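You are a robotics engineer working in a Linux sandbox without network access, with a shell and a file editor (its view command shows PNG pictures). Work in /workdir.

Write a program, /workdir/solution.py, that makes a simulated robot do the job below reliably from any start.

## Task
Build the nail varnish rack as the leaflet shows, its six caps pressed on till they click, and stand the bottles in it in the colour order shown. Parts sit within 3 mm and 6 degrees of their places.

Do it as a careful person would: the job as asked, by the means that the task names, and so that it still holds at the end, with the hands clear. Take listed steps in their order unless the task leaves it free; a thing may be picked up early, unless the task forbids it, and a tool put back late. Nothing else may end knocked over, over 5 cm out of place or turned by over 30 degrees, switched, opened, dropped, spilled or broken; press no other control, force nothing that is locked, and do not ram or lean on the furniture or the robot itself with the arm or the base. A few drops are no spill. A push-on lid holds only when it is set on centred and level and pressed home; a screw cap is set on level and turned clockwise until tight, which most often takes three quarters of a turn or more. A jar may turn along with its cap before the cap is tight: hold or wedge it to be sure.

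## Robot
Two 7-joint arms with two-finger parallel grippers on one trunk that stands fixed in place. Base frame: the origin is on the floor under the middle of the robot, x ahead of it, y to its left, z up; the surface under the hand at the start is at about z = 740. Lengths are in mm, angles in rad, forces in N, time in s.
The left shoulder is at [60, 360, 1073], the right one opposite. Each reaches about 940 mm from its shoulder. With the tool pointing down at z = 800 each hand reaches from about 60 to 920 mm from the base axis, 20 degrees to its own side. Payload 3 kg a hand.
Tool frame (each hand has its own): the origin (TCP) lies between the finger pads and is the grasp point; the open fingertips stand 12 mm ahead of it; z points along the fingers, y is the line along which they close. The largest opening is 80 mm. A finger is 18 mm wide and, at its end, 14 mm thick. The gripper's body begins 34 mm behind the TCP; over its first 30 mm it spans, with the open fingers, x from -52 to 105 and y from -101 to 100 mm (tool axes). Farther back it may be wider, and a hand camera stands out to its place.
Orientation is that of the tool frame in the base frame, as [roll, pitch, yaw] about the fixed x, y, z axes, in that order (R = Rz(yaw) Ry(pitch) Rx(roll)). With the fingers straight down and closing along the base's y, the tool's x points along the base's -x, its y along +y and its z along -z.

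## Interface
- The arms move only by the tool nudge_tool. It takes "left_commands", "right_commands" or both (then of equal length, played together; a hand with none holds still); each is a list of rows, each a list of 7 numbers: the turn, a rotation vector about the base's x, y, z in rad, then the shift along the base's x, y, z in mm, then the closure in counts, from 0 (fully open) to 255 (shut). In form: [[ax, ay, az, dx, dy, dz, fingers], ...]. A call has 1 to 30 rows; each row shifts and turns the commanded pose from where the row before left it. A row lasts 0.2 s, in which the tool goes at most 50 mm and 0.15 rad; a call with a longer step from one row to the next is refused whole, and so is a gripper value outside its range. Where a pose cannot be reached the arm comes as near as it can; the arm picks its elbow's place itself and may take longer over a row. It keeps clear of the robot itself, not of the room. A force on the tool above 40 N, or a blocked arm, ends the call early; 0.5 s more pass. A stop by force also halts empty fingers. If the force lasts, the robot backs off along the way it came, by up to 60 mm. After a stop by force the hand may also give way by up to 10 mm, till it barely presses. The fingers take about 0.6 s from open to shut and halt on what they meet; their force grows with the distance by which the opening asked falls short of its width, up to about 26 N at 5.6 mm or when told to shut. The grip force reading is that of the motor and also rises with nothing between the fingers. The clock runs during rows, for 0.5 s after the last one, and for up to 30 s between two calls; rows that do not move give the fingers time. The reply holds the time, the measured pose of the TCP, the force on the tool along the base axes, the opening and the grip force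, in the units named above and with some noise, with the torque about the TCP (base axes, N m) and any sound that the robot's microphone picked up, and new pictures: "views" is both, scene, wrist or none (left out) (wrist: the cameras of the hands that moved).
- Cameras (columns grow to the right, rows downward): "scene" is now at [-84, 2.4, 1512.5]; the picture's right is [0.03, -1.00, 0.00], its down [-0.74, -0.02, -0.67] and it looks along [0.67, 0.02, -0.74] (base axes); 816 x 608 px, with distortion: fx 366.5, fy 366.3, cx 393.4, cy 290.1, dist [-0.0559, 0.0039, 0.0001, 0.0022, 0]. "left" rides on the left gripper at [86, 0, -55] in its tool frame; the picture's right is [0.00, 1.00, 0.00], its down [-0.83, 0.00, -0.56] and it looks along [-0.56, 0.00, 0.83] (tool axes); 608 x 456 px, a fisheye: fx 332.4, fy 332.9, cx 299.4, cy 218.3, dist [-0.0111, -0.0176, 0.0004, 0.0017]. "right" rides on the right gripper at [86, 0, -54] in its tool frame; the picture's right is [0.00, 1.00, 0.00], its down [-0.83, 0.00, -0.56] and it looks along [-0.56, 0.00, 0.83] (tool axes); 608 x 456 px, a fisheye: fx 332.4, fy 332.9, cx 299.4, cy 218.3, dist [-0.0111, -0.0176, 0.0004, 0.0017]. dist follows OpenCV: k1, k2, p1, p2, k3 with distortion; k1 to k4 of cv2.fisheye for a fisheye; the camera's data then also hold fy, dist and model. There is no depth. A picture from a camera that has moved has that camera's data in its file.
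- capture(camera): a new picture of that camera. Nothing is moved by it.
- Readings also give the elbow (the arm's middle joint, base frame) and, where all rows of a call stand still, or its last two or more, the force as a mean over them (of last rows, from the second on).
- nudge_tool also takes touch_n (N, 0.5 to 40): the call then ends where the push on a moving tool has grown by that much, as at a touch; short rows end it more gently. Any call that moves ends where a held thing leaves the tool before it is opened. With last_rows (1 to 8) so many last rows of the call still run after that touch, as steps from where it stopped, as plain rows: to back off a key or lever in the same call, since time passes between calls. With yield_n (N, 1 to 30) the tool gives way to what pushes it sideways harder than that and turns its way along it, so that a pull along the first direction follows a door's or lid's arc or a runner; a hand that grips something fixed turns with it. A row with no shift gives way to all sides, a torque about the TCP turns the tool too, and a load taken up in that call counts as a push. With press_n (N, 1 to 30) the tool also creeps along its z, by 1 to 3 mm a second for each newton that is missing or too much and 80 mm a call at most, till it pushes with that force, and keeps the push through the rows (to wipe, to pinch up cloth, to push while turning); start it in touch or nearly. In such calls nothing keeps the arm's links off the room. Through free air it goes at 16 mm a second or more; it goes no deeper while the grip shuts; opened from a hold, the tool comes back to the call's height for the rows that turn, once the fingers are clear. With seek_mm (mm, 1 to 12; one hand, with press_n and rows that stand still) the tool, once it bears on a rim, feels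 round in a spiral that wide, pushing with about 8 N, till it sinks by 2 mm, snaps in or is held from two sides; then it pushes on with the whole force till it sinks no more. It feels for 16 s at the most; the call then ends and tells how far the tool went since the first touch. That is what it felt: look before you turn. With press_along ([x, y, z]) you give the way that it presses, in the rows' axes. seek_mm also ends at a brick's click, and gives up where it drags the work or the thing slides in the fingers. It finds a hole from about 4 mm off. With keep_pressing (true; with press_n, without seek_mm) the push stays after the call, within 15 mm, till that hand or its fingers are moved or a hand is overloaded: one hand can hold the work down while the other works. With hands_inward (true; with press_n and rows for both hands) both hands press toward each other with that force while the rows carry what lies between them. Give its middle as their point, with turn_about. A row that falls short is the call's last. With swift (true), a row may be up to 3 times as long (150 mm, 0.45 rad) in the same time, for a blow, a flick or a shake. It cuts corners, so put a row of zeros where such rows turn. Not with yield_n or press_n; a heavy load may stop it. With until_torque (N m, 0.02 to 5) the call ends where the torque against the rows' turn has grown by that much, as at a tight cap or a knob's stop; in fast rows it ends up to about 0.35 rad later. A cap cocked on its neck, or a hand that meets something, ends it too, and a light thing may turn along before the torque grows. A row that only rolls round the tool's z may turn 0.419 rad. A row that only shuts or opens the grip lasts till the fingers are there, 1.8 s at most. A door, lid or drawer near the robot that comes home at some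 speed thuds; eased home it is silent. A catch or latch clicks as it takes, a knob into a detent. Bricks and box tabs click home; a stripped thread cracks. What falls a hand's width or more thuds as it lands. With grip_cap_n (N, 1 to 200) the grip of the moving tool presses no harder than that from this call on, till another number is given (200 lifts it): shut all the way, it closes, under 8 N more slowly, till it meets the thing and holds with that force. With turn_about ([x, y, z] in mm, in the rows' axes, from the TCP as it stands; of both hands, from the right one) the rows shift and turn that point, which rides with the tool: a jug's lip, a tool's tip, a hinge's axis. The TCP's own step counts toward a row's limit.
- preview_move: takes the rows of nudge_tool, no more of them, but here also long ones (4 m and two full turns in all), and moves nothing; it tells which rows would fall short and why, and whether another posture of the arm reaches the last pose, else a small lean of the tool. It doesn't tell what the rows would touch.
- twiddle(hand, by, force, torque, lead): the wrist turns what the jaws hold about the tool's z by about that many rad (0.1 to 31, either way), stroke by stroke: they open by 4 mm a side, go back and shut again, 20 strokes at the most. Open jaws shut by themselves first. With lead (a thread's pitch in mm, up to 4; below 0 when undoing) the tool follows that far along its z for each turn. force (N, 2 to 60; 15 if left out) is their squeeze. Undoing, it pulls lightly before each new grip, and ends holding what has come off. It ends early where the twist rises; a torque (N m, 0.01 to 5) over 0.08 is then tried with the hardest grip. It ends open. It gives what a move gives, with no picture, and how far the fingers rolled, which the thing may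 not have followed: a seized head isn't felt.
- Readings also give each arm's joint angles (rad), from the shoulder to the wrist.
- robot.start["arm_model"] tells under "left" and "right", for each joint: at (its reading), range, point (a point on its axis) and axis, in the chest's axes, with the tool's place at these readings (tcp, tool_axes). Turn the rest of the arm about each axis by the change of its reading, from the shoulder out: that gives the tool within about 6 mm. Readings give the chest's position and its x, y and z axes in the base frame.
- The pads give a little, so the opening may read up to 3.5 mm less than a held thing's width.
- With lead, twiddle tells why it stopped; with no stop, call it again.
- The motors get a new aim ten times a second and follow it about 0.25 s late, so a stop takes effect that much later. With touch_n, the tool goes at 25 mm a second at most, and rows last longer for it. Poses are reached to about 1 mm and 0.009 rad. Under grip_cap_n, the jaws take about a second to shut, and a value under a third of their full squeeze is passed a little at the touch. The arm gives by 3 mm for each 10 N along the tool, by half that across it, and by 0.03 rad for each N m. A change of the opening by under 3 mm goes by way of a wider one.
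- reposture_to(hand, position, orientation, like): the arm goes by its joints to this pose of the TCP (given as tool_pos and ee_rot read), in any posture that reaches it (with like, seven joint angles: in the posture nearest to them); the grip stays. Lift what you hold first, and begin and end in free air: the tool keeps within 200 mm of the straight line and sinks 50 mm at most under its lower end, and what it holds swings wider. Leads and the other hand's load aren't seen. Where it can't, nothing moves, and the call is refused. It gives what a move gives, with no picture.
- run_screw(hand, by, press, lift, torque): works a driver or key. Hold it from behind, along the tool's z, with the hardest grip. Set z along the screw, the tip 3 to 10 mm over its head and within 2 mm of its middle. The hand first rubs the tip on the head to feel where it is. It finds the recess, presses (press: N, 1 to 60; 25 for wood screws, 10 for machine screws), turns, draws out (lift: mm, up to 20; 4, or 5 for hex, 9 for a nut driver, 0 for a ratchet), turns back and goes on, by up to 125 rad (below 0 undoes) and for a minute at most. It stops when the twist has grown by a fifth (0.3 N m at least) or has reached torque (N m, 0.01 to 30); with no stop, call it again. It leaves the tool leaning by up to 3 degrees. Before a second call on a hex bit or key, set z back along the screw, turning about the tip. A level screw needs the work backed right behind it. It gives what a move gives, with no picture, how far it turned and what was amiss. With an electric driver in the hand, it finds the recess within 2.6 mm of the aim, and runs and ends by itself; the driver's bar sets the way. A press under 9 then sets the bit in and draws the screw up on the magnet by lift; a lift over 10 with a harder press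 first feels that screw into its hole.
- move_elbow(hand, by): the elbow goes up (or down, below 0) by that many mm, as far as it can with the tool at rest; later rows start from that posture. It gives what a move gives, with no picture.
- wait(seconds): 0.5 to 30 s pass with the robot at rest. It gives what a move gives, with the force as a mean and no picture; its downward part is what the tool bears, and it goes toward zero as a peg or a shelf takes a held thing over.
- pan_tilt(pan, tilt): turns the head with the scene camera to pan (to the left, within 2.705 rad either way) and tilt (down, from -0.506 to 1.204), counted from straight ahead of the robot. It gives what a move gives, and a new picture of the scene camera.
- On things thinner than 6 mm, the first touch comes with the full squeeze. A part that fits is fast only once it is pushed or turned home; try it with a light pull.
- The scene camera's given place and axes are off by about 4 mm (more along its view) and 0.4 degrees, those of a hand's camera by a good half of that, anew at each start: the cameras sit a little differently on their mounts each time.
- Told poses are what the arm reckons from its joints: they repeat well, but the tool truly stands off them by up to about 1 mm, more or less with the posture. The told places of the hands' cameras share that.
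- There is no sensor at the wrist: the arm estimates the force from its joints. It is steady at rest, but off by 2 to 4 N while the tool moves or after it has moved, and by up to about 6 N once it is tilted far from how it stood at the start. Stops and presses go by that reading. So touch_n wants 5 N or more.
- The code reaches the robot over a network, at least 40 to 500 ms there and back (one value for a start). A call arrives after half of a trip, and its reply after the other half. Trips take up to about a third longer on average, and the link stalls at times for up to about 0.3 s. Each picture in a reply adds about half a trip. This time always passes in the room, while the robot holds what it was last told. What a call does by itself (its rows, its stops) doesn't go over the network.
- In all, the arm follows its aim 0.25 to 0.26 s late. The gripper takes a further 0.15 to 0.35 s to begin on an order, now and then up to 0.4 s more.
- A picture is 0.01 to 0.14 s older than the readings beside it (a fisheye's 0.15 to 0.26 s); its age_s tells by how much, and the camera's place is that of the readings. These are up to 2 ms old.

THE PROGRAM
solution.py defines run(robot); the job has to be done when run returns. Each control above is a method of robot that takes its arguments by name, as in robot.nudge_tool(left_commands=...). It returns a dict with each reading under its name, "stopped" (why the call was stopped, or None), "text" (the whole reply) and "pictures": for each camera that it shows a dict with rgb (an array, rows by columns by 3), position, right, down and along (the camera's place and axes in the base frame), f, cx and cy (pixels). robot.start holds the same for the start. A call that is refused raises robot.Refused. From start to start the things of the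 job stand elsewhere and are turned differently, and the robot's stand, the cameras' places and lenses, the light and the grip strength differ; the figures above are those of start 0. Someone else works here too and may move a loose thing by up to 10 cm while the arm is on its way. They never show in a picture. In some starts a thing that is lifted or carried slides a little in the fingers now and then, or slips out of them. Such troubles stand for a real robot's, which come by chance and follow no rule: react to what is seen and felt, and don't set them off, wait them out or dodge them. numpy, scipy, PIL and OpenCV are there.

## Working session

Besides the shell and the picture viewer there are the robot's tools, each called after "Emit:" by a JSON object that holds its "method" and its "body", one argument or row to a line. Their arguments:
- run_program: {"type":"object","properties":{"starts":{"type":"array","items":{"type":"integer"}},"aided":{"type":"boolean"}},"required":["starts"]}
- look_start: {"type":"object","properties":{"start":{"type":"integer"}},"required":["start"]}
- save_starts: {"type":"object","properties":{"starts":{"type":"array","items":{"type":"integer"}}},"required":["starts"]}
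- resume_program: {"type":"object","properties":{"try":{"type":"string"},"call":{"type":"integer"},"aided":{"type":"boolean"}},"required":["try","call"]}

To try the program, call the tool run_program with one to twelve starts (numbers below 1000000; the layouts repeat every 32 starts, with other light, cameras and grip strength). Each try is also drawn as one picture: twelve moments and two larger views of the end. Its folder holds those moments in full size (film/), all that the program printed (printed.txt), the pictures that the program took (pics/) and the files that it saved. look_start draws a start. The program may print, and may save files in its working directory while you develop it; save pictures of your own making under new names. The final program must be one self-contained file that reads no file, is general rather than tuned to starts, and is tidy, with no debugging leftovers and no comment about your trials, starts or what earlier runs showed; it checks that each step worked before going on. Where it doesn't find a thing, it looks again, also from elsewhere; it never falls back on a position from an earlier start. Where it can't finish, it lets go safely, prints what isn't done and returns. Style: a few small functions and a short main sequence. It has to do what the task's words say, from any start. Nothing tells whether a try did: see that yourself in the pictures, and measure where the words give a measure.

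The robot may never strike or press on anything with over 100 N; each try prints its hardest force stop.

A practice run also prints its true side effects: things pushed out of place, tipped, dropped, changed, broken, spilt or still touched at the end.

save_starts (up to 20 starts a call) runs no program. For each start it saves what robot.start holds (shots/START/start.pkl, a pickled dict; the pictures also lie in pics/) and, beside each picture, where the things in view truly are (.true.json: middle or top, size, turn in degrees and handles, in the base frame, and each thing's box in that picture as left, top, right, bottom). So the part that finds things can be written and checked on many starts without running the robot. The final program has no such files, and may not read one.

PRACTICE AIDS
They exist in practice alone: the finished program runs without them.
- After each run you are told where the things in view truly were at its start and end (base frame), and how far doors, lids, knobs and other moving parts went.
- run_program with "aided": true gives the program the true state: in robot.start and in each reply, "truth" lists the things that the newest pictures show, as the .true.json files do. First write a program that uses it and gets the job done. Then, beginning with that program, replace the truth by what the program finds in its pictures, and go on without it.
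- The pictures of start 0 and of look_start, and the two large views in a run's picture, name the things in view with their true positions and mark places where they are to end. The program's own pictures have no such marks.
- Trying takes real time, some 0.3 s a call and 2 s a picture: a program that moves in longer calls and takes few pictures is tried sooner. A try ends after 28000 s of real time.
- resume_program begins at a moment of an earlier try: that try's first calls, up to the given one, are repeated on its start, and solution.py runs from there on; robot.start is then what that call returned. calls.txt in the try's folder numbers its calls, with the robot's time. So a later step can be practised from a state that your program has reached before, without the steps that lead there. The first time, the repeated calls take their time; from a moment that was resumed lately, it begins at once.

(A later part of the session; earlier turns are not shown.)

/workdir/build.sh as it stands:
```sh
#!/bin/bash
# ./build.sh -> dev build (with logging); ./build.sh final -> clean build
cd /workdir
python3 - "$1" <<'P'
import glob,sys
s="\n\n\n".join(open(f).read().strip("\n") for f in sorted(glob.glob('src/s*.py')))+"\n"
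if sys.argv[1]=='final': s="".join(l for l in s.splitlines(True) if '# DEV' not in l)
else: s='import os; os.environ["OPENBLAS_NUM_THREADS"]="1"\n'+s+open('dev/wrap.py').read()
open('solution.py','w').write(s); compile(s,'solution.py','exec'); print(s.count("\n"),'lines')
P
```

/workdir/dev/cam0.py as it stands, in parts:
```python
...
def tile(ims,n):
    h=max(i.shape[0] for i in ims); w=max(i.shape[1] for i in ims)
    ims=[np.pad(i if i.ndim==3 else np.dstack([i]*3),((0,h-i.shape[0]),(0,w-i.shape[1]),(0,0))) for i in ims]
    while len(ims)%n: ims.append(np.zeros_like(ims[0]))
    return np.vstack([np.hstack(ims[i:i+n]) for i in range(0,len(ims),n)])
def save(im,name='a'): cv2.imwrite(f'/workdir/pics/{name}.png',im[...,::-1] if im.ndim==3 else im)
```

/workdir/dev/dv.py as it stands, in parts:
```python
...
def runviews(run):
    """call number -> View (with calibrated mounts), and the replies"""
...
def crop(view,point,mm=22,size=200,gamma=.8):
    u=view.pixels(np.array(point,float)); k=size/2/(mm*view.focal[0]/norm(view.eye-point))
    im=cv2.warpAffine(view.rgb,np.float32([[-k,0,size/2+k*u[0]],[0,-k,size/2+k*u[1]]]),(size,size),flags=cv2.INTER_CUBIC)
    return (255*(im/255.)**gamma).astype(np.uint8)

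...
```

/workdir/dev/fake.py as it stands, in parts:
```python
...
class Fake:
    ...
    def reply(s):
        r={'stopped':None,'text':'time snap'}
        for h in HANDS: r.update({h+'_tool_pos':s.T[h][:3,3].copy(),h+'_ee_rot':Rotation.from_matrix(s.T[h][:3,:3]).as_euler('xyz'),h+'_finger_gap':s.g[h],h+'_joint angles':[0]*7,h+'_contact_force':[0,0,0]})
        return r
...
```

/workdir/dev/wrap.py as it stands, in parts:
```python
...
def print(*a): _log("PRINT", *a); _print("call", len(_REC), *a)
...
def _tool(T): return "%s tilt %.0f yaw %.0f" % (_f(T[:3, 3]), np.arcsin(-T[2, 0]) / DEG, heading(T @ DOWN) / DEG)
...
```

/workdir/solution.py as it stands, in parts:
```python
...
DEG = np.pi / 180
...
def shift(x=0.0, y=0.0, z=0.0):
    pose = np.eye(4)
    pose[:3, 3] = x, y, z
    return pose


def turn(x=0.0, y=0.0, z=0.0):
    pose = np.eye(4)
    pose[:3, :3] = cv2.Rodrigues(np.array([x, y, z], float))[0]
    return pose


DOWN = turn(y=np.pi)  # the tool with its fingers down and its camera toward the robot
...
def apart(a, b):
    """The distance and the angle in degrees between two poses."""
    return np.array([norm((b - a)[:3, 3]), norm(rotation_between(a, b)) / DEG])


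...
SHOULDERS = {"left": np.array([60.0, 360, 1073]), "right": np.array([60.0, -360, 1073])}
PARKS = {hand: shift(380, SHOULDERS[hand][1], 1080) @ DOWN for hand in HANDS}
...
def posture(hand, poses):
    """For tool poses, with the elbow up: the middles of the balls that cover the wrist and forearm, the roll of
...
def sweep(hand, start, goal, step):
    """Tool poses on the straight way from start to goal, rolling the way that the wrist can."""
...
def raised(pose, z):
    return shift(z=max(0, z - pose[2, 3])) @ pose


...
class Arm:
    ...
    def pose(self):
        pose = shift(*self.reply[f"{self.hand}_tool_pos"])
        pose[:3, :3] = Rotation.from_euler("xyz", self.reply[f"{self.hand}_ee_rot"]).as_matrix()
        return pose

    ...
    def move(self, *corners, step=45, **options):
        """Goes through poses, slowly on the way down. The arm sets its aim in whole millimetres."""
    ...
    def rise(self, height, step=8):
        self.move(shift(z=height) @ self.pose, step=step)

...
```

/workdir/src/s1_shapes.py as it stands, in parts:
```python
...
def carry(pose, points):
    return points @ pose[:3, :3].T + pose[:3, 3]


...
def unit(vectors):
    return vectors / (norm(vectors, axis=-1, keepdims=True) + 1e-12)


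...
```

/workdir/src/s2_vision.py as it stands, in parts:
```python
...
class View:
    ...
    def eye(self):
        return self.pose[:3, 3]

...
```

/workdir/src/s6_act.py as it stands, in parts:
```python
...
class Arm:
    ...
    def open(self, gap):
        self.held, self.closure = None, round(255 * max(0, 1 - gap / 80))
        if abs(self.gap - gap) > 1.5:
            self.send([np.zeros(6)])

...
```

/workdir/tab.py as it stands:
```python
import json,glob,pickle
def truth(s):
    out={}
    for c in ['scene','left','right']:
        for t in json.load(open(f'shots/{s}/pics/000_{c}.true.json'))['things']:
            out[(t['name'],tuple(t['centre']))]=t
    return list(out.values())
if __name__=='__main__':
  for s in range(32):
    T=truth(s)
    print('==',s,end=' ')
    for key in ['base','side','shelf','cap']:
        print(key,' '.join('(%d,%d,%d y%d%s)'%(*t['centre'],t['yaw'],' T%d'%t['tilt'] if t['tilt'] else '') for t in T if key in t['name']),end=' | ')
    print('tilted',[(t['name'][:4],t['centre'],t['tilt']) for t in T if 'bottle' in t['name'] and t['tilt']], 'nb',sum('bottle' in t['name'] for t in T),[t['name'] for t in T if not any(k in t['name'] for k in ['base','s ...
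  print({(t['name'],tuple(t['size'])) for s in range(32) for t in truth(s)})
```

Emit:
{"method": "run_program", "body": {
  "starts": [72],
  "aided": true
}}

```text
start 72: the program ran to its end; ended at 52 s after 20 calls; force stops 0; side effects: none; picture: runs/012_start72/film.png
truly, at the start (base frame, mm): rack base middle [472.0, -102.0, 756.0], turned -98.0 degrees; stepped rack side middle [688.0, -228.0, 798.0], turned -90.0 degrees; stepped rack side middle [688.0, -274.0, 798.0], turned -90.0 degrees; rack shelf middle [717.0, 377.0, 746.0], turned -172.0 degrees; red varnish bottle middle [735.0, -346.0, 784.0], turned -156.0 degrees; orange varnish bottle middle [778.0, -419.0, 784.0], turned -81.0 degrees; yellow varnish bottle middle [457.0, -300.0, 755.0], turned -92.0 degrees; rack shelf middle [699.0, -34.0, 752.0], turned -117.0 degrees; green varnish bottle middle [821.0, -485.0, 778.0], turned 33.0 degrees; teal varnish bottle middle [915.0, -249.0, 778.0], turned 133.0 degrees; blue varnish bottle middle [666.0, -539.0, 778.0], turned -93.0 degrees; rack shelf middle [731.0, 193.0, 752.0], turned -96.0 degrees; purple varnish bottle middle [888.0, -315.0, 755.0], turned 81.0 degrees; pink varnish bottle middle [844.0, -223.0, 778.0], turned 177.0 degrees; white varnish bottle middle [749.0, -538.0, 778.0], turned -95.0 degrees; gold end cap middle [609.0, 95.0, 753.0], turned -126.0 degrees
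truly, at the end (base frame, mm): rack base middle [472.0, -102.0, 756.0], turned -98.0 degrees; stepped rack side middle [688.0, -228.0, 798.0], turned -90.0 degrees; stepped rack side middle [688.0, -274.0, 798.0], turned -90.0 degrees; rack shelf middle [717.0, 377.0, 746.0], turned -172.0 degrees; red varnish bottle middle [735.0, -346.0, 784.0], turned -156.0 degrees; orange varnish bottle middle [778.0, -419.0, 784.0], turned -81.0 degrees; yellow varnish bottle middle [457.0, -300.0, 755.0], turned -92.0 degrees; rack shelf middle [699.0, -34.0, 752.0], turned -117.0 degrees; green varnish bottle middle [821.0, -485.0, 778.0], turned 33.0 degrees; teal varnish bottle middle [915.0, -249.0, 778.0], turned 133.0 degrees; blue varnish bottle middle [666.0, -539.0, 778.0], turned -93.0 degrees; rack shelf middle [731.0, 193.0, 752.0], turned -96.0 degrees; purple varnish bottle middle [888.0, -315.0, 755.0], turned 81.0 degrees; pink varnish bottle middle [844.0, -223.0, 778.0], turned 177.0 degrees; white varnish bottle middle [749.0, -538.0, 778.0], turned -95.0 degrees; gold end cap middle [609.0, 95.0, 753.0], turned -126.0 degrees
)', "right joints allow a turn about the tool's z of: [3.316, -2.443]"]
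  up 20.6 [779.8 -14.2 980.1] [ 0.34  1.17  0.38  0.48 -0.35  1.52 -1.2 ] [ 352. -224. 1127.] ['right hand out of reach, approached as far as the arm can: row 1']
move 25.3 [ 420.  -310.8  980.7] [-0.1  -0.45  0.25  2.77  0.15  0.81  0.02] [  -3. -333. 1392.] ["right joints allow a turn about the tool's z of: [2.793, -4.538]"]
move 26.7 [ 379.7 -360.2  979.6] [-0.14 -0.6   0.16  2.89  0.12  0.85 -0.09] [ -49. -332. 1380.] ["right joints allow a turn about the tool's z of: [2.967, -4.538]"]
  up 27.7 [ 379.8 -360.1  979.6] [-0.14 -0.6   0.16  2.89  0.12  0.85 -0.09] [ -48. -332. 1380.] ['right hand out of reach, approached as far as the arm can: row 1']
move 30.0 [428.9 -80.8 979.2] [ 0.05 -0.15  0.6   2.47  0.12  0.79  0.56] [  78. -313. 1396.] ["right joints allow a turn about the tool's z of: [2.094, -4.189]"]
  up 31.0 [429.  -81.5 979.2] [ 0.05 -0.15  0.6   2.47  0.12  0.79  0.56] [  78. -313. 1396.] ['right hand out of reach, approached as far as the arm can: row 1']
move 34.1 [610.    1.9 980.2] [ 0.03  0.5   0.64  1.72 -0.35  1.03 -0.73] [ 269. -304. 1318.] ["right joints allow a turn about the tool's z of: [2.967, -3.142]"]
  up 35.3 [610.    1.6 980.5] [ 0.16  0.46  0.48  1.73 -0.25  1.01 -0.78] [ 258. -289. 1323.] ['right hand out of reach, approached as far as the arm can: row 1']
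move 40.0 [335.2  17.9 980.4] [ 0.43 -0.13  0.51  2.46  0.09  0.8   1.92] [  71. -311. 1396.] ["right joints allow a turn about the tool's z of: [0.175, -5.585]"]
  up 41.0 [335.3  17.9 980.4] [ 0.43 -0.13  0.51  2.46  0.09  0.8   1.92] [  71. -311. 1396.] ['right hand out of reach, approached as far as the arm can: row 1']
move 45.9 [780.1 -14.5 980.6] [ 0.31  1.15  0.44  0.53 -0.39  1.5  -1.19] [ 353. -229. 1135.] ['right hand out of reach, approached as far as the arm can: row 20 (row 20: the arm is stretched; short by 5.0 mm and 0.035 rad)', "right joints allow a turn about the tool's z of: [3.316, -2.443]"]
  up 47.0 [780.  -14.2 980.3] [ 0.32  1.16  0.43  0.5  -0.39  1.51 -1.19] [ 352. -226. 1131.] ['right hand out of reach, approached as far as the arm can: row 1']
move 50.9 [ 420.1 -311.   980. ] [-0.21 -0.46  0.37  2.77  0.21  0.82 -0.03] [  -4. -316. 1390.] ["right joints allow a turn about the tool's z of: [2.793, -4.538]"]
  up 52.0 [ 420.4 -310.8  980. ] [-0.21 -0.46  0.37  2.77  0.21  0.82 -0.03] [  -4. -316. 1390.] ['right hand out of reach, approached as far as the arm can: row 1']
```

```bash
cd /workdir && cut -c1-110 runs/012_start72/printed.txt | head -8; python3 - <<'E'
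import pickle,numpy as np
np.set_printoptions(precision=2,suppress=True,linewidth=190)
s,rec=pickle.load(open('runs/011_start88/rec.pkl','rb'))
m=s['arm_model']['right']
print(m)
import glob
for run in sorted(glob.glob('runs/01[01]*')):
  s,rec=pickle.load(open(run+'/rec.pkl','rb'))
  for i,(n,k,r) in enumerate(rec):
    if n=='reposture_to':
        h=k['hand']; p=rec[i-1][2]
        print(run[-2:],i+1,h,'%.1fs'%(r['time']-p['time']),np.array(p[h+'_joint angles']),np.array(r[h+'_joint angles']))
E
```

```text
move 4.0 [ 379.7 -360.1  979.6] [ 0.   -0.6  -0.    2.9  -0.    0.84  0.  ] [ -50. -361. 1381.] ["right joints
move 6.3 [428.4 -81.  979.6] [ 0.24 -0.13  0.41  2.47  0.07  0.8   0.59] [  84. -320. 1396.] ["right joints al
move 9.4 [611.1   0.5 979.7] [ 0.2   0.46  0.44  1.73 -0.22  1.   -0.81] [ 255. -285. 1324.] ["right joints al
move 14.1 [334.   21.3 979.4] [ 0.48 -0.12  0.46  2.45  0.07  0.8   1.95] [  75. -310. 1395.] ["right joints a
move 19.6 [779.8 -14.  980.3] [ 0.34  1.17  0.38  0.48 -0.35  1.52 -1.2 ] [ 352. -223. 1127.] ['right hand out
  up 20.6 [779.8 -14.2 980.1] [ 0.34  1.17  0.38  0.48 -0.35  1.52 -1.2 ] [ 352. -224. 1127.] ['right hand out
move 25.3 [ 420.  -310.8  980.7] [-0.1  -0.45  0.25  2.77  0.15  0.81  0.02] [  -3. -333. 1392.] ["right joint
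move 26.7 [ 379.7 -360.2  979.6] [-0.14 -0.6   0.16  2.89  0.12  0.85 -0.09] [ -49. -332. 1380.] ["right joint
{'at': [0.34313, -0.05306, 0.07924, 2.26107, 0.00454, 0.9327, 0.41818], 'range': [[-2.86234, 2.86234], [-1.72788, 1.72788], [-2.86234, 2.86234], [0.10472, 3.03687], [-2.86234, 2.86234], [-0.57596, 3.12414], [-3.64774, 2.07694]], 'point': [[60.0, -360.0, 0.0], [60.0, -360.0, 0.0], [44.2, -365.6, 315.6], [119.4, -331.9, 319.9], [445.9, -185.9, 157.7], [445.9, -185.9, 157.7], [526.4, -150.1, 50.7]], 'axis': [[0.0, 0.0, 1.0], [-0.3364, 0.9417, 0.0], [-0.0499, -0.0178, 0.9986], [-0.4097, 0.9122, -0.0042], [0.7341, 0.327, -0.5951], [-0.4072, 0.9133, -0.0005], [0.0008, -0.0002, -1.0]], 'slides': [False, False, False, False, False, False, False], 'tcp': [526.5, -150.1, -49.3], 'tool_axes': [[-1.0, -0.0012, -0.0008], [-0.0012, 1.0, -0.0002], [0.0008, -0.0002, -1.0]]}
70 47 left 2.0s [-0.78 -0.95  0.66  2.69  0.54  1.33 -0.5 ] [-0.   -0.74  0.    2.72  0.    1.17 -0.  ]
74 38 right 2.0s [-0.72 -0.92  0.62  2.69  0.5   1.3  -0.45] [-0.   -0.75  0.01  2.72  0.    1.17  0.  ]
74 272 left 2.0s [-0.7  -0.91  0.6   2.69  0.49  1.29 -0.45] [ 0.   -0.75  0.    2.72  0.    1.17  0.  ]
74 305 right 1.7s [-0.59 -0.86  0.52  2.7   0.41  1.25 -0.37] [ 0.   -0.75  0.    2.72  0.    1.17  0.  ]
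84 680 left 2.1s [-0.73 -0.92  0.62  2.69  0.51  1.31 -0.47] [-0.   -0.74  0.    2.72  0.    1.16  0.  ]
87 191 right 5.7s [-2.26  1.02  2.41  2.68 -0.62  1.38  0.57] [ 0.   -0.74 -0.    2.72  0.    1.17 -0.  ]
87 324 left 2.1s [-0.67 -0.9   0.58  2.69  0.46  1.28 -0.42] [ 0.   -0.75  0.    2.72 -0.    1.16  0.01]
64 242 left 2.4s [-0.75 -0.93  0.64  2.68  0.51  1.32 -0.47] [-0.01 -0.75  0.01  2.72  0.    1.17  0.  ]
64 289 left 2.3s [-0.63 -0.87  0.55  2.7   0.43  1.26 -0.4 ] [ 0.   -0.74 -0.    2.72  0.    1.17 -0.  ]
64 453 right 2.3s [-0.67 -0.89  0.58  2.69  0.46  1.28 -0.41] [ 0.   -0.74 -0.    2.72  0.    1.17 -0.01]
72 521 right 6.2s [-2.35  0.95  2.47  2.68 -0.55  1.33  0.5 ] [-0.   -0.74  0.01  2.72 -0.    1.17  0.  ]
72 531 left 1.9s [-0.63 -0.87  0.54  2.7   0.43  1.26 -0.4 ] [ 0.   -0.74 -0.    2.72  0.    1.17 -0.01]
84 226 right 1.9s [-0.61 -0.86  0.52  2.7   0.41  1.26 -0.38] [-0.   -0.74  0.    2.72  0.    1.17  0.  ]
84 345 left 1.8s [ 0.57 -0.85 -0.5   2.7  -0.39  1.25  0.35] [-0.   -0.75  0.    2.72  0.    1.16 -0.  ]
84 472 right 2.1s [-0.77 -0.94  0.66  2.68  0.52  1.33 -0.48] [-0.   -0.75  0.    2.72  0.    1.17  0.  ]
85 196 right 2.0s [-0.62 -0.87  0.54  2.7   0.43  1.26 -0.39] [-0.   -0.75  0.    2.72  0.    1.17  0.  ]
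85 327 right 1.9s [-0.6  -0.86  0.53  2.7   0.41  1.25 -0.38] [-0.   -0.75  0.    2.72  0.    1.17  0.  ]
87 228 left 2.0s [-0.65 -0.88  0.56  2.69  0.44  1.28 -0.41] [ 0.   -0.74 -0.    2.71  0.    1.17  0.  ]
87 360 left 2.1s [-0.68 -0.9   0.59  2.7   0.47  1.28 -0.43] [ 0.   -0.75 -0.    2.72  0.    1.17 -0.  ]
87 444 right 2.0s [-0.67 -0.88  0.58  2.69  0.45  1.28 -0.41] [-0.   -0.74  0.    2.72 -0.    1.17  0.  ]
```

```bash
cd /workdir && ./build.sh final && cat >> solution.py <<'E'


def run(robot):
    import pickle
    np.set_printoptions(precision=2, suppress=True, linewidth=200)
    out = []
    def swing(arm, pose):
        balls, roll, _ = posture(arm.hand, pose[None])
        x, y, _ = balls[0, 3] - SHOULDERS[arm.hand]
        like = np.array(arm.reply[f"{arm.hand}_joint angles"]); q0 = like.copy(); t0 = arm.reply["time"]
        like[::2] = -np.sign(SHOULDERS[arm.hand][1]) * np.array([np.arctan2(y, x), 0, 0, -roll[0]])
        try:
            arm.reply = r = robot.reposture_to(hand=arm.hand, position=pose[:3, 3].tolist(), orientation=Rotation.from_matrix(pose[:3, :3]).as_euler("xyz").tolist(), like=like.tolist())
            out.append((arm.hand, pose, q0, np.array(r[arm.hand + "_joint angles"]), r["time"] - t0, np.array(r[arm.hand + "_elbow"]), apart(arm.pose, pose), r["text"]))
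        except robot.Refused as e:
            print("refused", pose[:3, 3], str(e)[:200]); arm.move(pose)
    L, R = Arm(robot, "left"), Arm(robot, "right")
    swing(R, PARKS["right"])
    for arm, poses in ((L, ((380, 360, 1080, 0, 0), (700, 100, 900, 0, 180), (478, 28, 880, -10, -45), (545, -147, 900, -15, 135), (452, 146, 880, -30, -30), (483, 60, 880, -45, 0), (683, -24, 950, 45, -30), (760, 150, 900, 20, -74), (380, 360, 1080, 0, 0))),
                       (R, ((429, -81, 900, 0, 0), (611, 0, 900, 0, 87), (334, 20, 830, 10, -60), (785, -14, 900, 0, 100), (880, -166, 920, 40, 15), (394, -82, 900, 40, 165), (600, -400, 900, 30, 90), (600, -400, 900, 30, -90), (450, -380, 870, -30, 90), (450, -380, 870, 0, 0), (620, -120, 790, 0, 0), (600, -160, 770, 0, 0), (380, -360, 1080, 0, 0)))):
        for x, y, z, tilt, yaw in poses:
            goal = shift(x, y, z) @ turn(z=yaw * DEG) @ DOWN @ turn(y=-tilt * DEG)
            if z == 790:
                arm.move(raised(goal, 900), goal); continue
            if arm.pose[2, 3] < 800:
                arm.rise(100, 20)
            way = sweep(arm.hand, arm.pose, goal, 20)
            for part in np.array_split(np.arange(len(way)), (len(way) + 9) // 10):
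                swing(arm, way[part[-1]])
    pickle.dump((robot.start["arm_model"], out), open("out.pkl", "wb"))
E
python3 - <<'E'
exec(open('/workdir/dev/dv.py').read())
print(_tool(DOWN@turn(y=-30*DEG)))
E
```

```text
1355 lines
[0.0 0.0 0.0] tilt 30 yaw 0
```

Emit:
{"method": "run_program", "body": {
  "starts": [72],
  "aided": true
}}

```text
start 72: the program ran to its end; ended at 110 s after 51 calls; force stops 0; side effects: none; picture: runs/013_start72/film.png
truly, at the start (base frame, mm): rack base middle [472.0, -102.0, 756.0], turned -98.0 degrees; stepped rack side middle [688.0, -228.0, 798.0], turned -90.0 degrees; stepped rack side middle [688.0, -274.0, 798.0], turned -90.0 degrees; rack shelf middle [717.0, 377.0, 746.0], turned -172.0 degrees; red varnish bottle middle [735.0, -346.0, 784.0], turned -156.0 degrees; orange varnish bottle middle [778.0, -419.0, 784.0], turned -81.0 degrees; yellow varnish bottle middle [457.0, -300.0, 755.0], turned -92.0 degrees; rack shelf middle [699.0, -34.0, 752.0], turned -117.0 degrees; green varnish bottle middle [821.0, -485.0, 778.0], turned 33.0 degrees; teal varnish bottle middle [915.0, -249.0, 778.0], turned 133.0 degrees; blue varnish bottle middle [666.0, -539.0, 778.0], turned -93.0 degrees; rack shelf middle [731.0, 193.0, 752.0], turned -96.0 degrees; purple varnish bottle middle [888.0, -315.0, 755.0], turned 81.0 degrees; pink varnish bottle middle [844.0, -223.0, 778.0], turned 177.0 degrees; white varnish bottle middle [749.0, -538.0, 778.0], turned -95.0 degrees; gold end cap middle [609.0, 95.0, 753.0], turned -126.0 degrees
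truly, at the end (base frame, mm): rack base middle [472.0, -102.0, 756.0], turned -98.0 degrees; stepped rack side middle [688.0, -228.0, 798.0], turned -90.0 degrees; stepped rack side middle [688.0, -274.0, 798.0], turned -90.0 degrees; rack shelf middle [717.0, 377.0, 746.0], turned -172.0 degrees; red varnish bottle middle [735.0, -346.0, 784.0], turned -156.0 degrees; orange varnish bottle middle [778.0, -419.0, 784.0], turned -81.0 degrees; yellow varnish bottle middle [457.0, -300.0, 755.0], turned -92.0 degrees; rack shelf middle [699.0, -34.0, 752.0], turned -117.0 degrees; green varnish bottle middle [821.0, -485.0, 778.0], turned 33.0 degrees; teal varnish bottle middle [915.0, -249.0, 778.0], turned 133.0 degrees; blue varnish bottle middle [666.0, -539.0, 778.0], turned -93.0 degrees; rack shelf middle [731.0, 193.0, 752.0], turned -96.0 degrees; purple varnish bottle middle [888.0, -315.0, 755.0], turned 81.0 degrees; pink varnish bottle middle [844.0, -223.0, 778.0], turned 177.0 degrees; white varnish bottle middle [749.0, -538.0, 778.0], turned -95.0 degrees; gold end cap middle [609.0, 95.0, 753.0], turned -126.0 degrees
```

```bash
cd /workdir && cat > dev/fk.py <<'E'
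def fk(m,q):
    T=np.eye(4)
    for a,p,d in zip(m['axis'],m['point'],np.array(q)-m['at']):
        T=T@shift(*p)@turn(*np.array(a)*d)@shift(*-np.array(p))
    H=shift(*m['tcp']); H[:3,:3]=np.transpose(m['tool_axes'])
    return shift(z=1073.1)@T@H
E
cat > /tmp/a.py <<'E'
exec(open('dev/dv.py').read()); exec(open('dev/fk.py').read())
M,out=pickle.load(open(sorted(glob.glob('runs/*/out.pkl'))[-1],'rb'))
for h,pose,q0,q1,dt,el,err,text in out:
    P=np.array([fk(M[h],q)[:3,3] for q in np.linspace(q0,q1,11)]); D=P-np.linspace(P[0],P[-1],11); u=unit(P[-1]-P[0]); D-=np.outer(D@u,u)*(norm(P[-1]-P[0])>50)
    print(h[0],_tool(pose),q1,'%.1fs dq %.2f'%(dt,abs(q1-q0).max()),'ey',el[1].round(),err.round(1),'dz %.0f..%.0f lat %.0f'%(D[:,2].min(),D[:,2].max(),norm(D[:,:2],axis=1).max()))
print(text)
E
python3 /tmp/a.py
```

```text
r [380.0 -360.0 1080.0] tilt 0 yaw 0 [ 0.01 -0.75 -0.01  2.72 -0.01  1.17  0.01] 1.6s dq 0.37 ey -362.0 [0.5 0. ] dz 0..4 lat 4
l [479.3 241.8 1041.5] tilt 0 yaw 0 [ 0.26 -0.3   0.02  2.48  0.    0.96  0.27] 3.3s dq 0.49 ey 362.0 [0.3 0.3] dz 0..9 lat 8
l [380.0 360.0 1080.0] tilt 0 yaw 0 [ 0.   -0.75  0.    2.72 -0.    1.17  0.  ] 1.6s dq 0.45 ey 360.0 [0.9 0.2] dz 0..6 lat 8
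l [490.9 269.5 1017.8] tilt -0 yaw -63 [-0.26 -0.28  0.46  2.5   0.15  0.91 -1.  ] 2.2s dq 1.00 ey 320.0 [0.5 0.2] dz 0..6 lat 10
l [602.4 179.1 955.0] tilt -0 yaw -125 [ 0.3   0.21  0.03  2.11 -0.01  0.82 -1.85] 2.2s dq 0.85 ey 314.0 [1.  0.2] dz 0..15 lat 6
l [700.0 100.0 900.0] tilt 0 yaw 180 [ 0.36  0.62  0.04  1.62 -0.03  0.91 -2.74] 2.1s dq 0.88 ey 269.0 [0.1 0.4] dz 0..6 lat 4
l [583.2 62.1 889.4] tilt -2 yaw -109 [ 0.29  0.45  0.25  1.94 -0.18  0.86 -1.25] 2.9s dq 1.48 ey 281.0 [0.4 0.3] dz -1..0 lat 3
l [478.0 28.0 880.0] tilt -10 yaw -45 [ 0.78  0.32 -0.1   2.14  0.01  0.85 -0.12] 2.4s dq 1.14 ey 241.0 [0.4 0.2] dz -3..0 lat 3
l [501.4 -32.7 886.9] tilt -1 yaw -107 [ 0.63  0.39  0.1   2.05 -0.06  0.73 -1.1 ] 2.2s dq 0.99 ey 238.0 [0.4 0.1] dz -1..0 lat 1
l [524.5 -93.2 893.8] tilt -4 yaw -169 [ 0.67  0.47  0.11  1.93 -0.09  0.61 -2.13] 2.3s dq 1.03 ey 218.0 [0.8 0.3] dz -0..0 lat 1
l [545.0 -147.0 900.0] tilt -15 yaw 135 [ 0.76  0.56  0.05  1.82 -0.06  0.5  -3.08] 2.2s dq 0.95 ey 193.0 [0.8 0.4] dz -0..0 lat 1
l [513.6 -49.7 893.5] tilt 2 yaw -160 [ 0.65  0.41  0.08  2.    0.02  0.72 -2.09] 2.2s dq 0.99 ey 232.0 [0.5 0.4] dz -1..0 lat 4
l [482.8 48.2 886.8] tilt -5 yaw -96 [ 0.55  0.33  0.08  2.1   0.02  0.97 -1.05] 2.3s dq 1.04 ey 261.0 [0.6 0.3] dz -2..0 lat 3
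l [452.0 146.0 880.0] tilt -30 yaw -30 [ 0.55  0.29 -0.05  2.17  0.01  1.2  -0.02] 2.2s dq 1.03 ey 274.0 [0.3 0.3] dz -2..0 lat 2
l [483.0 60.0 880.0] tilt -45 yaw 0 [0.19 0.61 0.34 1.76 0.18 1.49 0.47] 1.6s dq 0.49 ey 287.0 [0.3 0.1] dz -8..0 lat 2
l [589.6 15.2 917.4] tilt 3 yaw -16 [ 0.95  0.43 -0.43  1.96  0.54  0.74 -0.1 ] 2.2s dq 0.77 ey 216.0 [0.6 0.1] dz -29..0 lat 15
l [683.0 -24.0 950.0] tilt 45 yaw -30 [ 0.65  0.56  0.02  1.91  0.78 -0.15 -0.69] 2.1s dq 0.89 ey 215.0 [0.4 0.2] dz -12..0 lat 13
l [760.0 150.0 900.0] tilt 20 yaw -74 [-0.1   0.72  0.41  1.6   0.07  0.7  -1.14] 2.1s dq 0.85 ey 353.0 [0.9 0.1] dz -17..0 lat 24
l [633.1 220.5 959.7] tilt 12 yaw -49 [ 0.69  0.25 -0.51  2.11  0.48  0.76 -1.  ] 2.5s dq 0.92 ey 296.0 [0.4 0.1] dz -20..0 lat 14
l [506.5 290.2 1019.9] tilt 4 yaw -24 [ 0.1  -0.24  0.03  2.49  0.15  0.85 -0.4 ] 1.9s dq 0.60 ey 357.0 [0.6 0.2] dz -1..3 lat 3
l [380.0 360.0 1080.0] tilt 0 yaw 0 [-0.   -0.74  0.    2.72  0.    1.17 -0.01] 1.7s dq 0.50 ey 360.0 [0.1 0.2] dz 0..8 lat 4
r [405.9 -212.5 984.7] tilt -0 yaw 0 [ 0.13 -0.42  0.29  2.73  0.16  0.82  0.29] 44.2s dq 0.35 ey -344.0 [0.5 0.3] dz 0..2 lat 12
r [429.0 -81.0 900.0] tilt 0 yaw 0 [ 0.54  0.05  0.11  2.52 -0.01  0.58  0.65] 1.7s dq 0.46 ey -303.0 [0.3 0.2] dz 0..6 lat 8
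r [528.3 -36.8 900.1] tilt -0 yaw 47 [ 0.58  0.3   0.03  2.15 -0.02  0.69 -0.21] 2.1s dq 0.86 ey -264.0 [0.6 0.2] dz 0..2 lat 2
r [611.0 0.0 900.0] tilt 0 yaw 87 [ 0.58  0.53  0.    1.77  0.    0.84 -0.94] 1.9s dq 0.72 ey -233.0 [0.5 0.3] dz 0..1 lat 1
r [472.6 10.2 865.1] tilt 1 yaw 13 [ 0.37  0.37  0.37  2.18 -0.35  0.67  0.77] 3.2s dq 1.71 ey -264.0 [0.4 0.1] dz -4..0 lat 1
r [334.0 20.0 830.0] tilt 10 yaw -60 [ 1.53  0.3  -0.52  2.45 -0.01  0.51  2.08] 2.7s dq 1.31 ey -199.0 [0.5 0.2] dz -14..0 lat 5
r [490.5 8.3 854.3] tilt 4 yaw -4 [ 1.03  0.41 -0.31  2.15  0.02  0.62  0.81] 2.6s dq 1.26 ey -201.0 [0.4 0. ] dz -0..0 lat 8
r [647.6 -3.6 878.7] tilt -1 yaw 51 [ 0.62  0.65 -0.08  1.64 -0.    0.86 -0.33] 2.5s dq 1.15 ey -216.0 [0.3 0.2] dz -1..0 lat 10
r [785.0 -14.0 900.0] tilt 0 yaw 100 [ 0.43  1.16  0.05  0.66 -0.05  1.32 -1.29] 2.4s dq 0.98 ey -223.0 [0.2 0.2] dz -1..0 lat 22
r [832.5 -90.0 910.1] tilt 15 yaw 59 [ 0.02  0.95  0.48  1.22 -0.58  0.74 -0.38] 2.1s dq 0.90 ey -317.0 [0.4 0.1] dz -18..0 lat 2
r [880.0 -166.0 920.0] tilt 40 yaw 15 [ 0.4   0.9  -0.19  1.36  0.51  0.21 -0.39] 2.4s dq 1.09 ey -257.0 [0.9 0.1] dz -25..0 lat 8
r [712.8 -136.7 913.4] tilt 14 yaw 68 [ 0.54  0.52 -0.23  1.85  0.41  0.55 -1.14] 1.9s dq 0.76 ey -260.0 [0.4 0.4] dz 0..0 lat 7
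r [545.0 -107.9 906.3] tilt 16 yaw 117 [ 0.07  0.32  0.35  2.1   0.2   0.91 -1.79] 1.9s dq 0.65 ey -319.0 [0.4 0.3] dz -12..0 lat 5
r [394.0 -82.0 900.0] tilt 40 yaw 165 [ 0.09  0.25  0.43  2.26  0.4   1.2  -2.6 ] 2.0s dq 0.81 ey -312.0 [0.6 0.3] dz -4..0 lat 2
r [502.4 -249.1 899.9] tilt 27 yaw 125 [-0.18  0.16  0.3   2.34  0.42  0.97 -2.36] 1.5s dq 0.27 ey -359.0 [0.3 0.1] dz -2..0 lat 11
r [600.0 -400.0 900.0] tilt 30 yaw 90 [-0.4   0.31  0.21  2.15  0.59  0.9  -2.19] 1.2s dq 0.22 ey -412.0 [0.4 0.4] dz 0..1 lat 10
r [599.9 -400.0 899.7] tilt 5 yaw 30 [-0.19  0.25  0.08  2.23  0.24  0.7  -0.82] 2.8s dq 1.38 ey -383.0 [0.4 0.2] dz -4..0 lat 4
r [599.9 -400.0 899.9] tilt 5 yaw -30 [ 0.13  0.24 -0.17  2.25 -0.21  0.67  0.65] 2.8s dq 1.47 ey -354.0 [0.4 0.4] dz -2..0 lat 2
r [600.0 -400.0 900.0] tilt 30 yaw -90 [ 0.56  0.31 -0.53  2.22 -0.55  0.76  2.05] 2.8s dq 1.40 ey -307.0 [0.8 0.3] dz -6..0 lat 3
r [547.5 -393.2 889.2] tilt 13 yaw -24 [ 0.63  0.21 -0.58  2.39 -0.65  0.72  1.07] 2.2s dq 0.98 ey -318.0 [0.5 0.2] dz 0..1 lat 0
r [495.5 -386.1 878.9] tilt -17 yaw 31 [ 0.56  0.1  -0.49  2.54 -0.77  0.72  0.1 ] 2.2s dq 0.97 ey -338.0 [0.3 0.1] dz -0..0 lat 0
r [450.0 -380.0 870.0] tilt -30 yaw 90 [ 0.53  0.01 -0.45  2.67 -0.86  0.7  -0.75] 2.0s dq 0.86 ey -352.0 [0.6 0.3] dz -0..0 lat 0
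r [449.9 -380.2 870.0] tilt -9 yaw 41 [-0.17 -0.03  0.15  2.73 -0.52  0.5  -0.29] 2.4s dq 0.70 ey -360.0 [0.6 0.3] dz -3..0 lat 5
r [450.0 -380.0 870.0] tilt 0 yaw 0 [-0.16 -0.04  0.11  2.76  0.01  0.43 -0.06] 1.6s dq 0.53 ey -362.0 [0.2 0.2] dz -1..0 lat 2
r [600.0 -160.0 770.0] tilt 0 yaw 0 [ 0.55  0.61 -0.17  2.09  0.23  0.46  0.2 ] 1.5s dq 0.34 ey -243.0 [0.6 0.2] dz -3..0 lat 10
r [484.0 -265.3 980.6] tilt 0 yaw 0 [ 0.22 -0.21 -0.    2.56  0.    0.79  0.22] 1.9s dq 0.59 ey -357.0 [0.3 0.1] dz 0..9 lat 7
r [380.0 -360.0 1080.0] tilt 0 yaw 0 [-0.   -0.74  0.    2.72  0.    1.17 -0.  ] 1.9s dq 0.54 ey -360.0 [0.2 0.1] dz 0..7 lat 10
time: 109.6
left_tool_pos: [380.3, 360.1, 1080.2]
left_ee_rot: [-3.142, 0.0, 3.141]
left_contact_force: [0.7, 0.8, -2.3]
left_wrist_torque: [0.11, 0.07, -0.02]
left_finger_gap: 80.2
left_grasp_force: 0.1
left_joint angles: [-0.003, -0.745, 0.003, 2.717, 0.002, 1.169, -0.003]
left_elbow: [-93.0, 358.9, 1361.1]
right_tool_pos: [379.8, -360.1, 1080.1]
right_ee_rot: [3.14, 0.0, 3.141]
right_contact_force: [0.1, -0.6, -0.3]
right_wrist_torque: [0.03, -0.06, 0.12]
right_finger_gap: 80.2
right_grasp_force: 0.0
right_joint angles: [-0.002, -0.745, 0.0, 2.717, 0.002, 1.171, -0.002]
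right_elbow: [-93.9, -360.0, 1361.2]
chest position: [-0.0, 0.1, 1072.9]
chest axes: [[1.0, -0.0001, 0.0], [0.0001, 1.0, 0.0], [0.0, 0.0, 1.0]]
head pan, tilt: [-0.054, 0.838]
```

```bash
cd /workdir && awk '$1>=240 && $1<=290' runs/011_start84/log.txt | cut -c1-200; echo; awk '$1>=205 && $1<=266' runs/011_start88/log.txt | cut -c1-200; python3 - <<'E'
import pickle,numpy as np
s,rec=pickle.load(open('runs/011_start84/rec.pkl','rb'))
for i in range(244,251):
    r=rec[i][2]; print(i+1,rec[i][0],r.get('left_finger_gap'),r.get('left_tool_pos'),r.get('right_finger_gap'),[ (q['centre'],q['yaw'],q['tilt']) for q in (r.get('truth') or []) if 'shelf' in q['name']] )
E
```

```text
242   fit check_seat shelf 5 share 0.61 [-0.3 -0.2 -0.1] [-0.0 -0.0 0.1] at [687.6 -74.2 809.3] T0 ERR [0.6 0.9 -0.2] T0 yaw -0.1
242   fit check_seat shelf 1 share 0.84 [-0.1 -0.9 -0.5] [-0.2 0.2 0.0] at [687.5 -75.1 808.9] T0 ERR [0.5 -0.1 -0.6] T0 yaw -0.0
242 transfer shelf left SEAT cost 3.9 w44 [721.3 187.8 762.2] tilt 10 yaw -90 -> [733.4 -72.4 854.0] tilt 10 yaw -90
245   fit examine shelf 1 share 0.67 [0.0 0.2 -0.3] [-0.1 -0.0 -0.1] at [721.3 186.2 745.5] T0 ERR [1.3 1.2 0.0] T0 yaw +0.0
245   fit examine shelf 1 share 0.79 [-1.6 -0.6 -0.1] [-0.0 0.0 -0.1] at [719.8 185.6 745.4] T0 ERR [-0.3 0.6 -0.1] T0 yaw -0.0
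249 PRINT Trouble: the fingers missed the shelf.
249 build 
271 update 8 views
271   update rack 5 missing []: base 689,-74,756 0.54; red 473,-266,777 0.64; orange 922,-345,777 0.75; yellow 571,-274,781 0.75; green 872,-375,754 T90 0.74; teal 704,-450,783 0.78; blue 791,-314,783
271 transfer shelf left SEAT cost 4.0 w44 [643.4 174.5 761.7] tilt 10 yaw -89 -> [734.0 -72.9 853.4] tilt 10 yaw -90
274   fit examine shelf 1 share 0.66 [-0.1 0.1 -0.3] [-0.0 -0.0 -0.1] at [643.4 172.8 745.1] T0 ERR [1.4 0.9 -0.4] T0 yaw -0.2
274   fit examine shelf 1 share 0.81 [-1.5 -0.5 -0.0] [-0.0 0.0 -0.1] at [641.9 172.3 745.0] T0 ERR [-0.1 0.3 -0.5] T0 yaw -0.3
281   fit check_hold shelf 1 share 0.80 [0.1 0.0 -0.3] [-0.3 -0.1 -0.2] at [733.9 -74.3 874.1] T1 ERR [0.8 0.7 -0.4] T1 yaw +0.2
281   fit aim base 5 share 0.77 [-0.7 -0.1 0.6] [-0.0 0.0 -0.4] at [687.9 -74.3 745.5] T0 ERR [-0.1 0.7 -0.5] T0 yaw -0.5
284   lower short -0.5 off [0.2 0.6] F [2.0 -0.5 0.0] gap 43.8
287   fit check_seat shelf 6 share 0.73 [0.2 0.5 -0.6] [-0.0 0.0 0.4] at [733.6 -74.5 837.2] T0 ERR [0.5 0.5 -0.3] T0 yaw -0.2
287   fit check_seat shelf 1 share 0.83 [-0.1 -0.1 -0.4] [-0.3 0.5 0.1] at [733.5 -74.6 836.8] T0 ERR [0.5 0.4 -0.7] T0 yaw -0.1
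287 transfer gold cap left SEAT cost 3.0 w16 [797.9 209.3 759.9] tilt -0 yaw -15 -> [642.0 13.9 807.9] tilt 0 yaw -0
290   fit examine gold cap 1 share 0.60 [-0.3 1.0 -0.6] [-0.0 0.0 0.0] at [797.6 210.2 745.4] T0 
290   fit examine gold cap 1 share 0.75 [-0.3 0.1 0.2] [-0.2 0.9 0.0] at [797.2 210.3 745.5] T1 
290   fit examine gold cap 1 share 0.75 [-0.0 0.0 0.0] [-0.0 -0.0 0.0] at [797.2 210.3 745.6] T1 

207   fit check_seat gold cap 8 share 0.60 [-0.6 0.8 -0.2] [0.0 0.0 0.1] at [786.2 -6.7 794.8] T0 
207   fit check_seat gold cap 1 share 0.75 [-0.0 0.6 -0.3] [-0.7 0.8 0.0] at [786.1 -6.2 794.5] T1 
207 transfer gold cap left SEAT cost 3.0 w16 [602.3 501.9 753.1] tilt -0 yaw 15 -> [612.8 48.3 836.7] tilt -0 yaw -93
211   fit examine gold cap 1 share 0.65 [-0.0 0.4 -0.2] [-0.0 0.0 -0.0] at [602.3 502.2 738.9] T0 
211   fit examine gold cap 1 share 0.66 [-0.1 0.1 -0.1] [0.0 1.6 -0.0] at [601.9 502.4 738.8] T2 
211   fit examine gold cap 1 share 0.66 [0.0 0.0 -0.0] [-0.0 0.0 0.0] at [601.9 502.4 738.8] T2 
218   fit check_hold gold cap 1 share 0.59 [1.0 -0.1 -1.3] [0.2 -0.1 -0.0] at [613.3 48.8 847.9] T1 
218   fit aim base 8 share 0.66 [-0.6 -1.6 -0.7] [-0.0 0.0 0.3] at [700.1 42.2 745.1] T0 ERR [0.1 0.2 -0.9] T0 yaw +0.3
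220     > touch
220   lower short 9.8 off [0.5 -0.2] F [0.5 1.3 0.3] gap 14.8
223   fit check_hold gold cap 1 share 0.57 [-0.2 -0.1 0.1] [0.2 -0.3 -0.0] at [612.5 45.7 845.6] T0 
223   fit aim base 8 share 0.67 [-0.0 -0.2 -0.1] [-0.0 -0.0 -0.0] at [700.1 42.0 745.0] T0 ERR [0.1 -0.0 -1.0] T0 yaw +0.3
225     > touch
225   lower short 9.7 off [0.5 -0.4] F [-0.6 -1.0 -0.4] gap 14.8
228   fit check_hold gold cap 1 share 0.58 [-0.1 -0.0 0.1] [0.2 -0.1 0.0] at [612.5 45.7 845.9] T0 
228   fit aim base 8 share 0.69 [0.2 0.3 -0.1] [-0.0 -0.0 0.0] at [700.4 42.3 744.9] T0 ERR [0.4 0.2 -1.1] T0 yaw +0.3
231     > touch
231   lower short 9.5 off [1.0 0.1] F [-1.6 1.0 0.2] gap 14.8
234   fit check_hold gold cap 1 share 0.57 [-0.1 0.0 0.1] [0.1 -0.2 0.0] at [612.0 46.2 845.6] T0 
234   fit aim base 8 share 0.69 [0.0 -0.4 -0.1] [0.0 0.0 0.1] at [700.4 41.8 744.8] T0 ERR [0.4 -0.2 -1.2] T0 yaw +0.4
237     > touch
237   lower short 9.7 off [1.7 0.5] F [-0.5 0.9 -0.4] gap 14.8
240   fit check_hold gold cap 1 share 0.58 [0.0 0.0 -0.0] [0.1 0.2 0.0] at [612.3 46.3 846.0] T0 
240   fit aim base 8 share 0.69 [0.2 0.1 0.1] [-0.0 -0.0 -0.1] at [700.6 42.0 744.9] T0 ERR [0.6 -0.0 -1.1] T0 yaw +0.3
243     > touch
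243   lower short 9.6 off [-0.4 0.0] F [-1.3 -0.7 0.6] gap 14.8
246   fit check_hold gold cap 1 share 0.59 [0.2 -0.0 -0.1] [0.1 0.2 -0.0] at [612.9 46.2 846.3] T0 
246   fit aim base 8 share 0.69 [-0.4 0.1 -0.1] [-0.0 0.0 0.1] at [700.2 42.1 744.8] T0 ERR [0.2 0.1 -1.2] T0 yaw +0.4
249     > touch
249   lower short 9.7 off [0.4 -0.7] F [-1.5 0.1 2.0] gap 14.8
250 PRINT Trouble: the gold cap won't go in.
250 build 
253     > touch
245 capture None None None [([641.0, -74.0, 788.0], -90.0, 0), ([687.0, -75.0, 816.0], -90.0, 0), ([720.0, 185.0, 752.0], -90.0, 0)]
246 nudge_tool 55.8 [720.4, 186.8, 816.9] 56.8 [([641.0, -74.0, 788.0], -90.0, 0), ([687.0, -75.0, 816.0], -90.0, 0), ([720.0, 185.0, 752.0], -90.0, 0)]
247 nudge_tool 55.8 [719.8, 188.3, 816.7] 56.8 [([641.0, -74.0, 788.0], -90.0, 0), ([687.0, -75.0, 816.0], -90.0, 0), ([720.0, 185.0, 752.0], -90.0, 0)]
248 nudge_tool 55.8 [720.0, 186.5, 761.9] 56.8 [([641.0, -74.0, 788.0], -90.0, 0), ([687.0, -75.0, 816.0], -90.0, 0), ([642.0, 172.0, 752.0], -89.0, 0)]
249 nudge_tool 0.0 [719.7, 186.6, 761.7] 56.8 [([641.0, -74.0, 788.0], -90.0, 0), ([687.0, -75.0, 816.0], -90.0, 0), ([642.0, 172.0, 752.0], -89.0, 0)]
250 nudge_tool 12.0 [719.7, 186.6, 761.7] 56.8 [([641.0, -74.0, 788.0], -90.0, 0), ([687.0, -75.0, 816.0], -90.0, 0), ([642.0, 172.0, 752.0], -89.0, 0)]
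251 nudge_tool 12.0 [719.8, 186.7, 821.5] 56.8 [([641.0, -74.0, 788.0], -90.0, 0), ([687.0, -75.0, 816.0], -90.0, 0), ([642.0, 172.0, 752.0], -89.0, 0)]
```

```bash
cd /workdir && cat > /tmp/a.py <<'E'
exec(open('dev/dv.py').read())
V,R=runviews('011_start88'); ims=[crop(V[211],(602,502,747),30,300)]
for n in (218,223,246,200,283):
    n=min(V,key=lambda k:abs(k-n)); v=V[n]; ims.append(crop(v,carry(v.hand.pose,np.array([0,0,16.])),30,300)); print(n,v.name,_tool(v.hand.pose),[(q['name'][:9],q['centre'],q['tilt']) for q in R[n]['truth'] if 'bottle' not in q['name']])
save(tile(ims,3))
E
python3 /tmp/a.py; awk '$1>=276 && $1<=291' runs/011_start88/log.txt | cut -c1-200; cat dev/stats.py
```

```text
218 left [613.4 48.1 860.8] tilt 0 yaw -93 [('rack base', [700.0, 42.0, 757.0], 0), ('stepped r', [788.0, 38.0, 808.0], 0), ('stepped r', [612.0, 47.0, 808.0], 1), ('rack shel', [700.0, 42.0, 817.0], 0), ('rack shel', [702.0, 88.0, 845.0], 0), ('rack shel', [698.0, -4.0, 789.0], 0), ('gold end ', [590.0, 232.0, 753.0], 0)]
223 left [612.6 45.1 858.6] tilt -1 yaw -93 [('rack base', [700.0, 42.0, 757.0], 0), ('stepped r', [788.0, 38.0, 808.0], 0), ('stepped r', [612.0, 47.0, 808.0], 1), ('rack shel', [700.0, 42.0, 817.0], 0), ('rack shel', [702.0, 88.0, 845.0], 0), ('rack shel', [698.0, -4.0, 789.0], 0), ('gold end ', [590.0, 232.0, 753.0], 0)]
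246 left [613.1 45.5 859.3] tilt -1 yaw -93 [('rack base', [700.0, 42.0, 757.0], 0), ('stepped r', [788.0, 38.0, 808.0], 0), ('stepped r', [612.0, 47.0, 808.0], 0), ('rack shel', [700.0, 42.0, 816.0], 0), ('rack shel', [703.0, 88.0, 844.0], 0), ('rack shel', [698.0, -4.0, 788.0], 0), ('gold end ', [590.0, 232.0, 753.0], 0)]
199 right [786.0 -10.9 836.7] tilt 20 yaw 87 [('rack base', [700.0, 42.0, 757.0], 0), ('stepped r', [788.0, 38.0, 808.0], 0), ('stepped r', [613.0, 47.0, 808.0], 0), ('rack shel', [700.0, 42.0, 816.0], 0), ('rack shel', [703.0, 88.0, 844.0], 0), ('rack shel', [698.0, -4.0, 788.0], 0), ('gold end ', [590.0, 232.0, 753.0], 0)]
285 right [613.4 45.0 862.1] tilt -0 yaw 87 [('rack base', [700.0, 42.0, 757.0], 0), ('stepped r', [788.0, 38.0, 808.0], 0), ('stepped r', [612.0, 47.0, 808.0], 0), ('rack shel', [700.0, 42.0, 816.0], 0), ('rack shel', [703.0, 88.0, 844.0], 0), ('rack shel', [698.0, -4.0, 788.0], 0), ('gold end ', [590.0, 232.0, 753.0], 0)]
276 update 8 views
276   update rack 8 missing []: base 702,42,756 0.55; red 706,-189,784 0.70; orange 667,-251,783 0.72; yellow 812,-272,784 0.84; green 529,-220,783 0.77; teal 483,36,776 0.82; blue 512,-337,778 0.84; 
276 transfer gold cap right SEAT cost 4.7 w16 [489.1 168.8 754.8] tilt 0 yaw -0 -> [613.6 45.9 838.2] tilt -0 yaw 87
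278   fit examine gold cap 1 share 0.51 [0.6 0.9 -0.7] [-0.0 0.0 0.0] at [489.8 169.7 737.6] T0 
278   fit examine gold cap 1 share 0.66 [-0.1 0.1 0.2] [-0.7 2.7 0.0] at [489.4 169.8 737.8] T3 
278   fit examine gold cap 1 share 0.66 [-0.0 -0.0 0.0] [-0.0 0.0 0.0] at [489.3 169.8 737.8] T3 
285   fit check_hold gold cap 1 share 0.73 [0.5 -0.0 -1.4] [0.0 -1.5 0.0] at [613.4 45.5 847.3] T1 
285   fit aim base 8 share 0.58 [-0.9 0.9 0.8] [0.0 -0.0 -0.3] at [700.8 42.4 745.7] T0 ERR [0.8 0.5 -0.3] T0 yaw -0.1
287   lower short 1.1 off [0.6 0.3] F [-1.2 -0.1 5.0] gap 15.1
288     > heard: snap
291   fit check_seat gold cap 9 share 0.64 [0.2 0.3 0.1] [0.0 -0.0 0.0] at [612.9 47.6 822.6] T0 
291   fit check_seat gold cap 1 share 0.72 [-0.1 -0.4 0.7] [-0.6 -0.2 -0.0] at [612.9 47.1 823.2] T1 
291 transfer gold cap left SEAT cost 4.1 w16 [590.7 232.0 759.0] tilt 0 yaw -15 -> [788.7 38.2 837.0] tilt 0 yaw -93
import re,sys,glob,collections,numpy as np
S=collections.defaultdict(list); L=collections.defaultdict(list)
for f in [g for a in sys.argv[1:] for g in sorted(glob.glob(f'runs/{a}*/log.txt'))]:
    for l in open(f):
        m=re.match(r'\d+   fit (\w+) (?:\w+ )?([a-z]+) (\d+) share ([\d.]+)',l)
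        if m: S[m[1],m[2],m[3]=='1'].append(float(m[4]))
        m=re.match(r'\d+ transfer (?:\w+ )?(\w+) (?:left|right) (\w+)',l)
        if m: k=m[1],m[2]
        m=re.match(r'\d+   lower short ([-\d.]+)',l)
        if m: L[k].append(float(m[1]))
for k,v in sorted(S.items()): print(k,len(v),np.sort(v)[:5],np.percentile(v,[25,50,90]).round(2))
for k,v in sorted(L.items()): print(k,len(v),dict(sorted(collections.Counter(int(round(x)) for x in v).items())))
```

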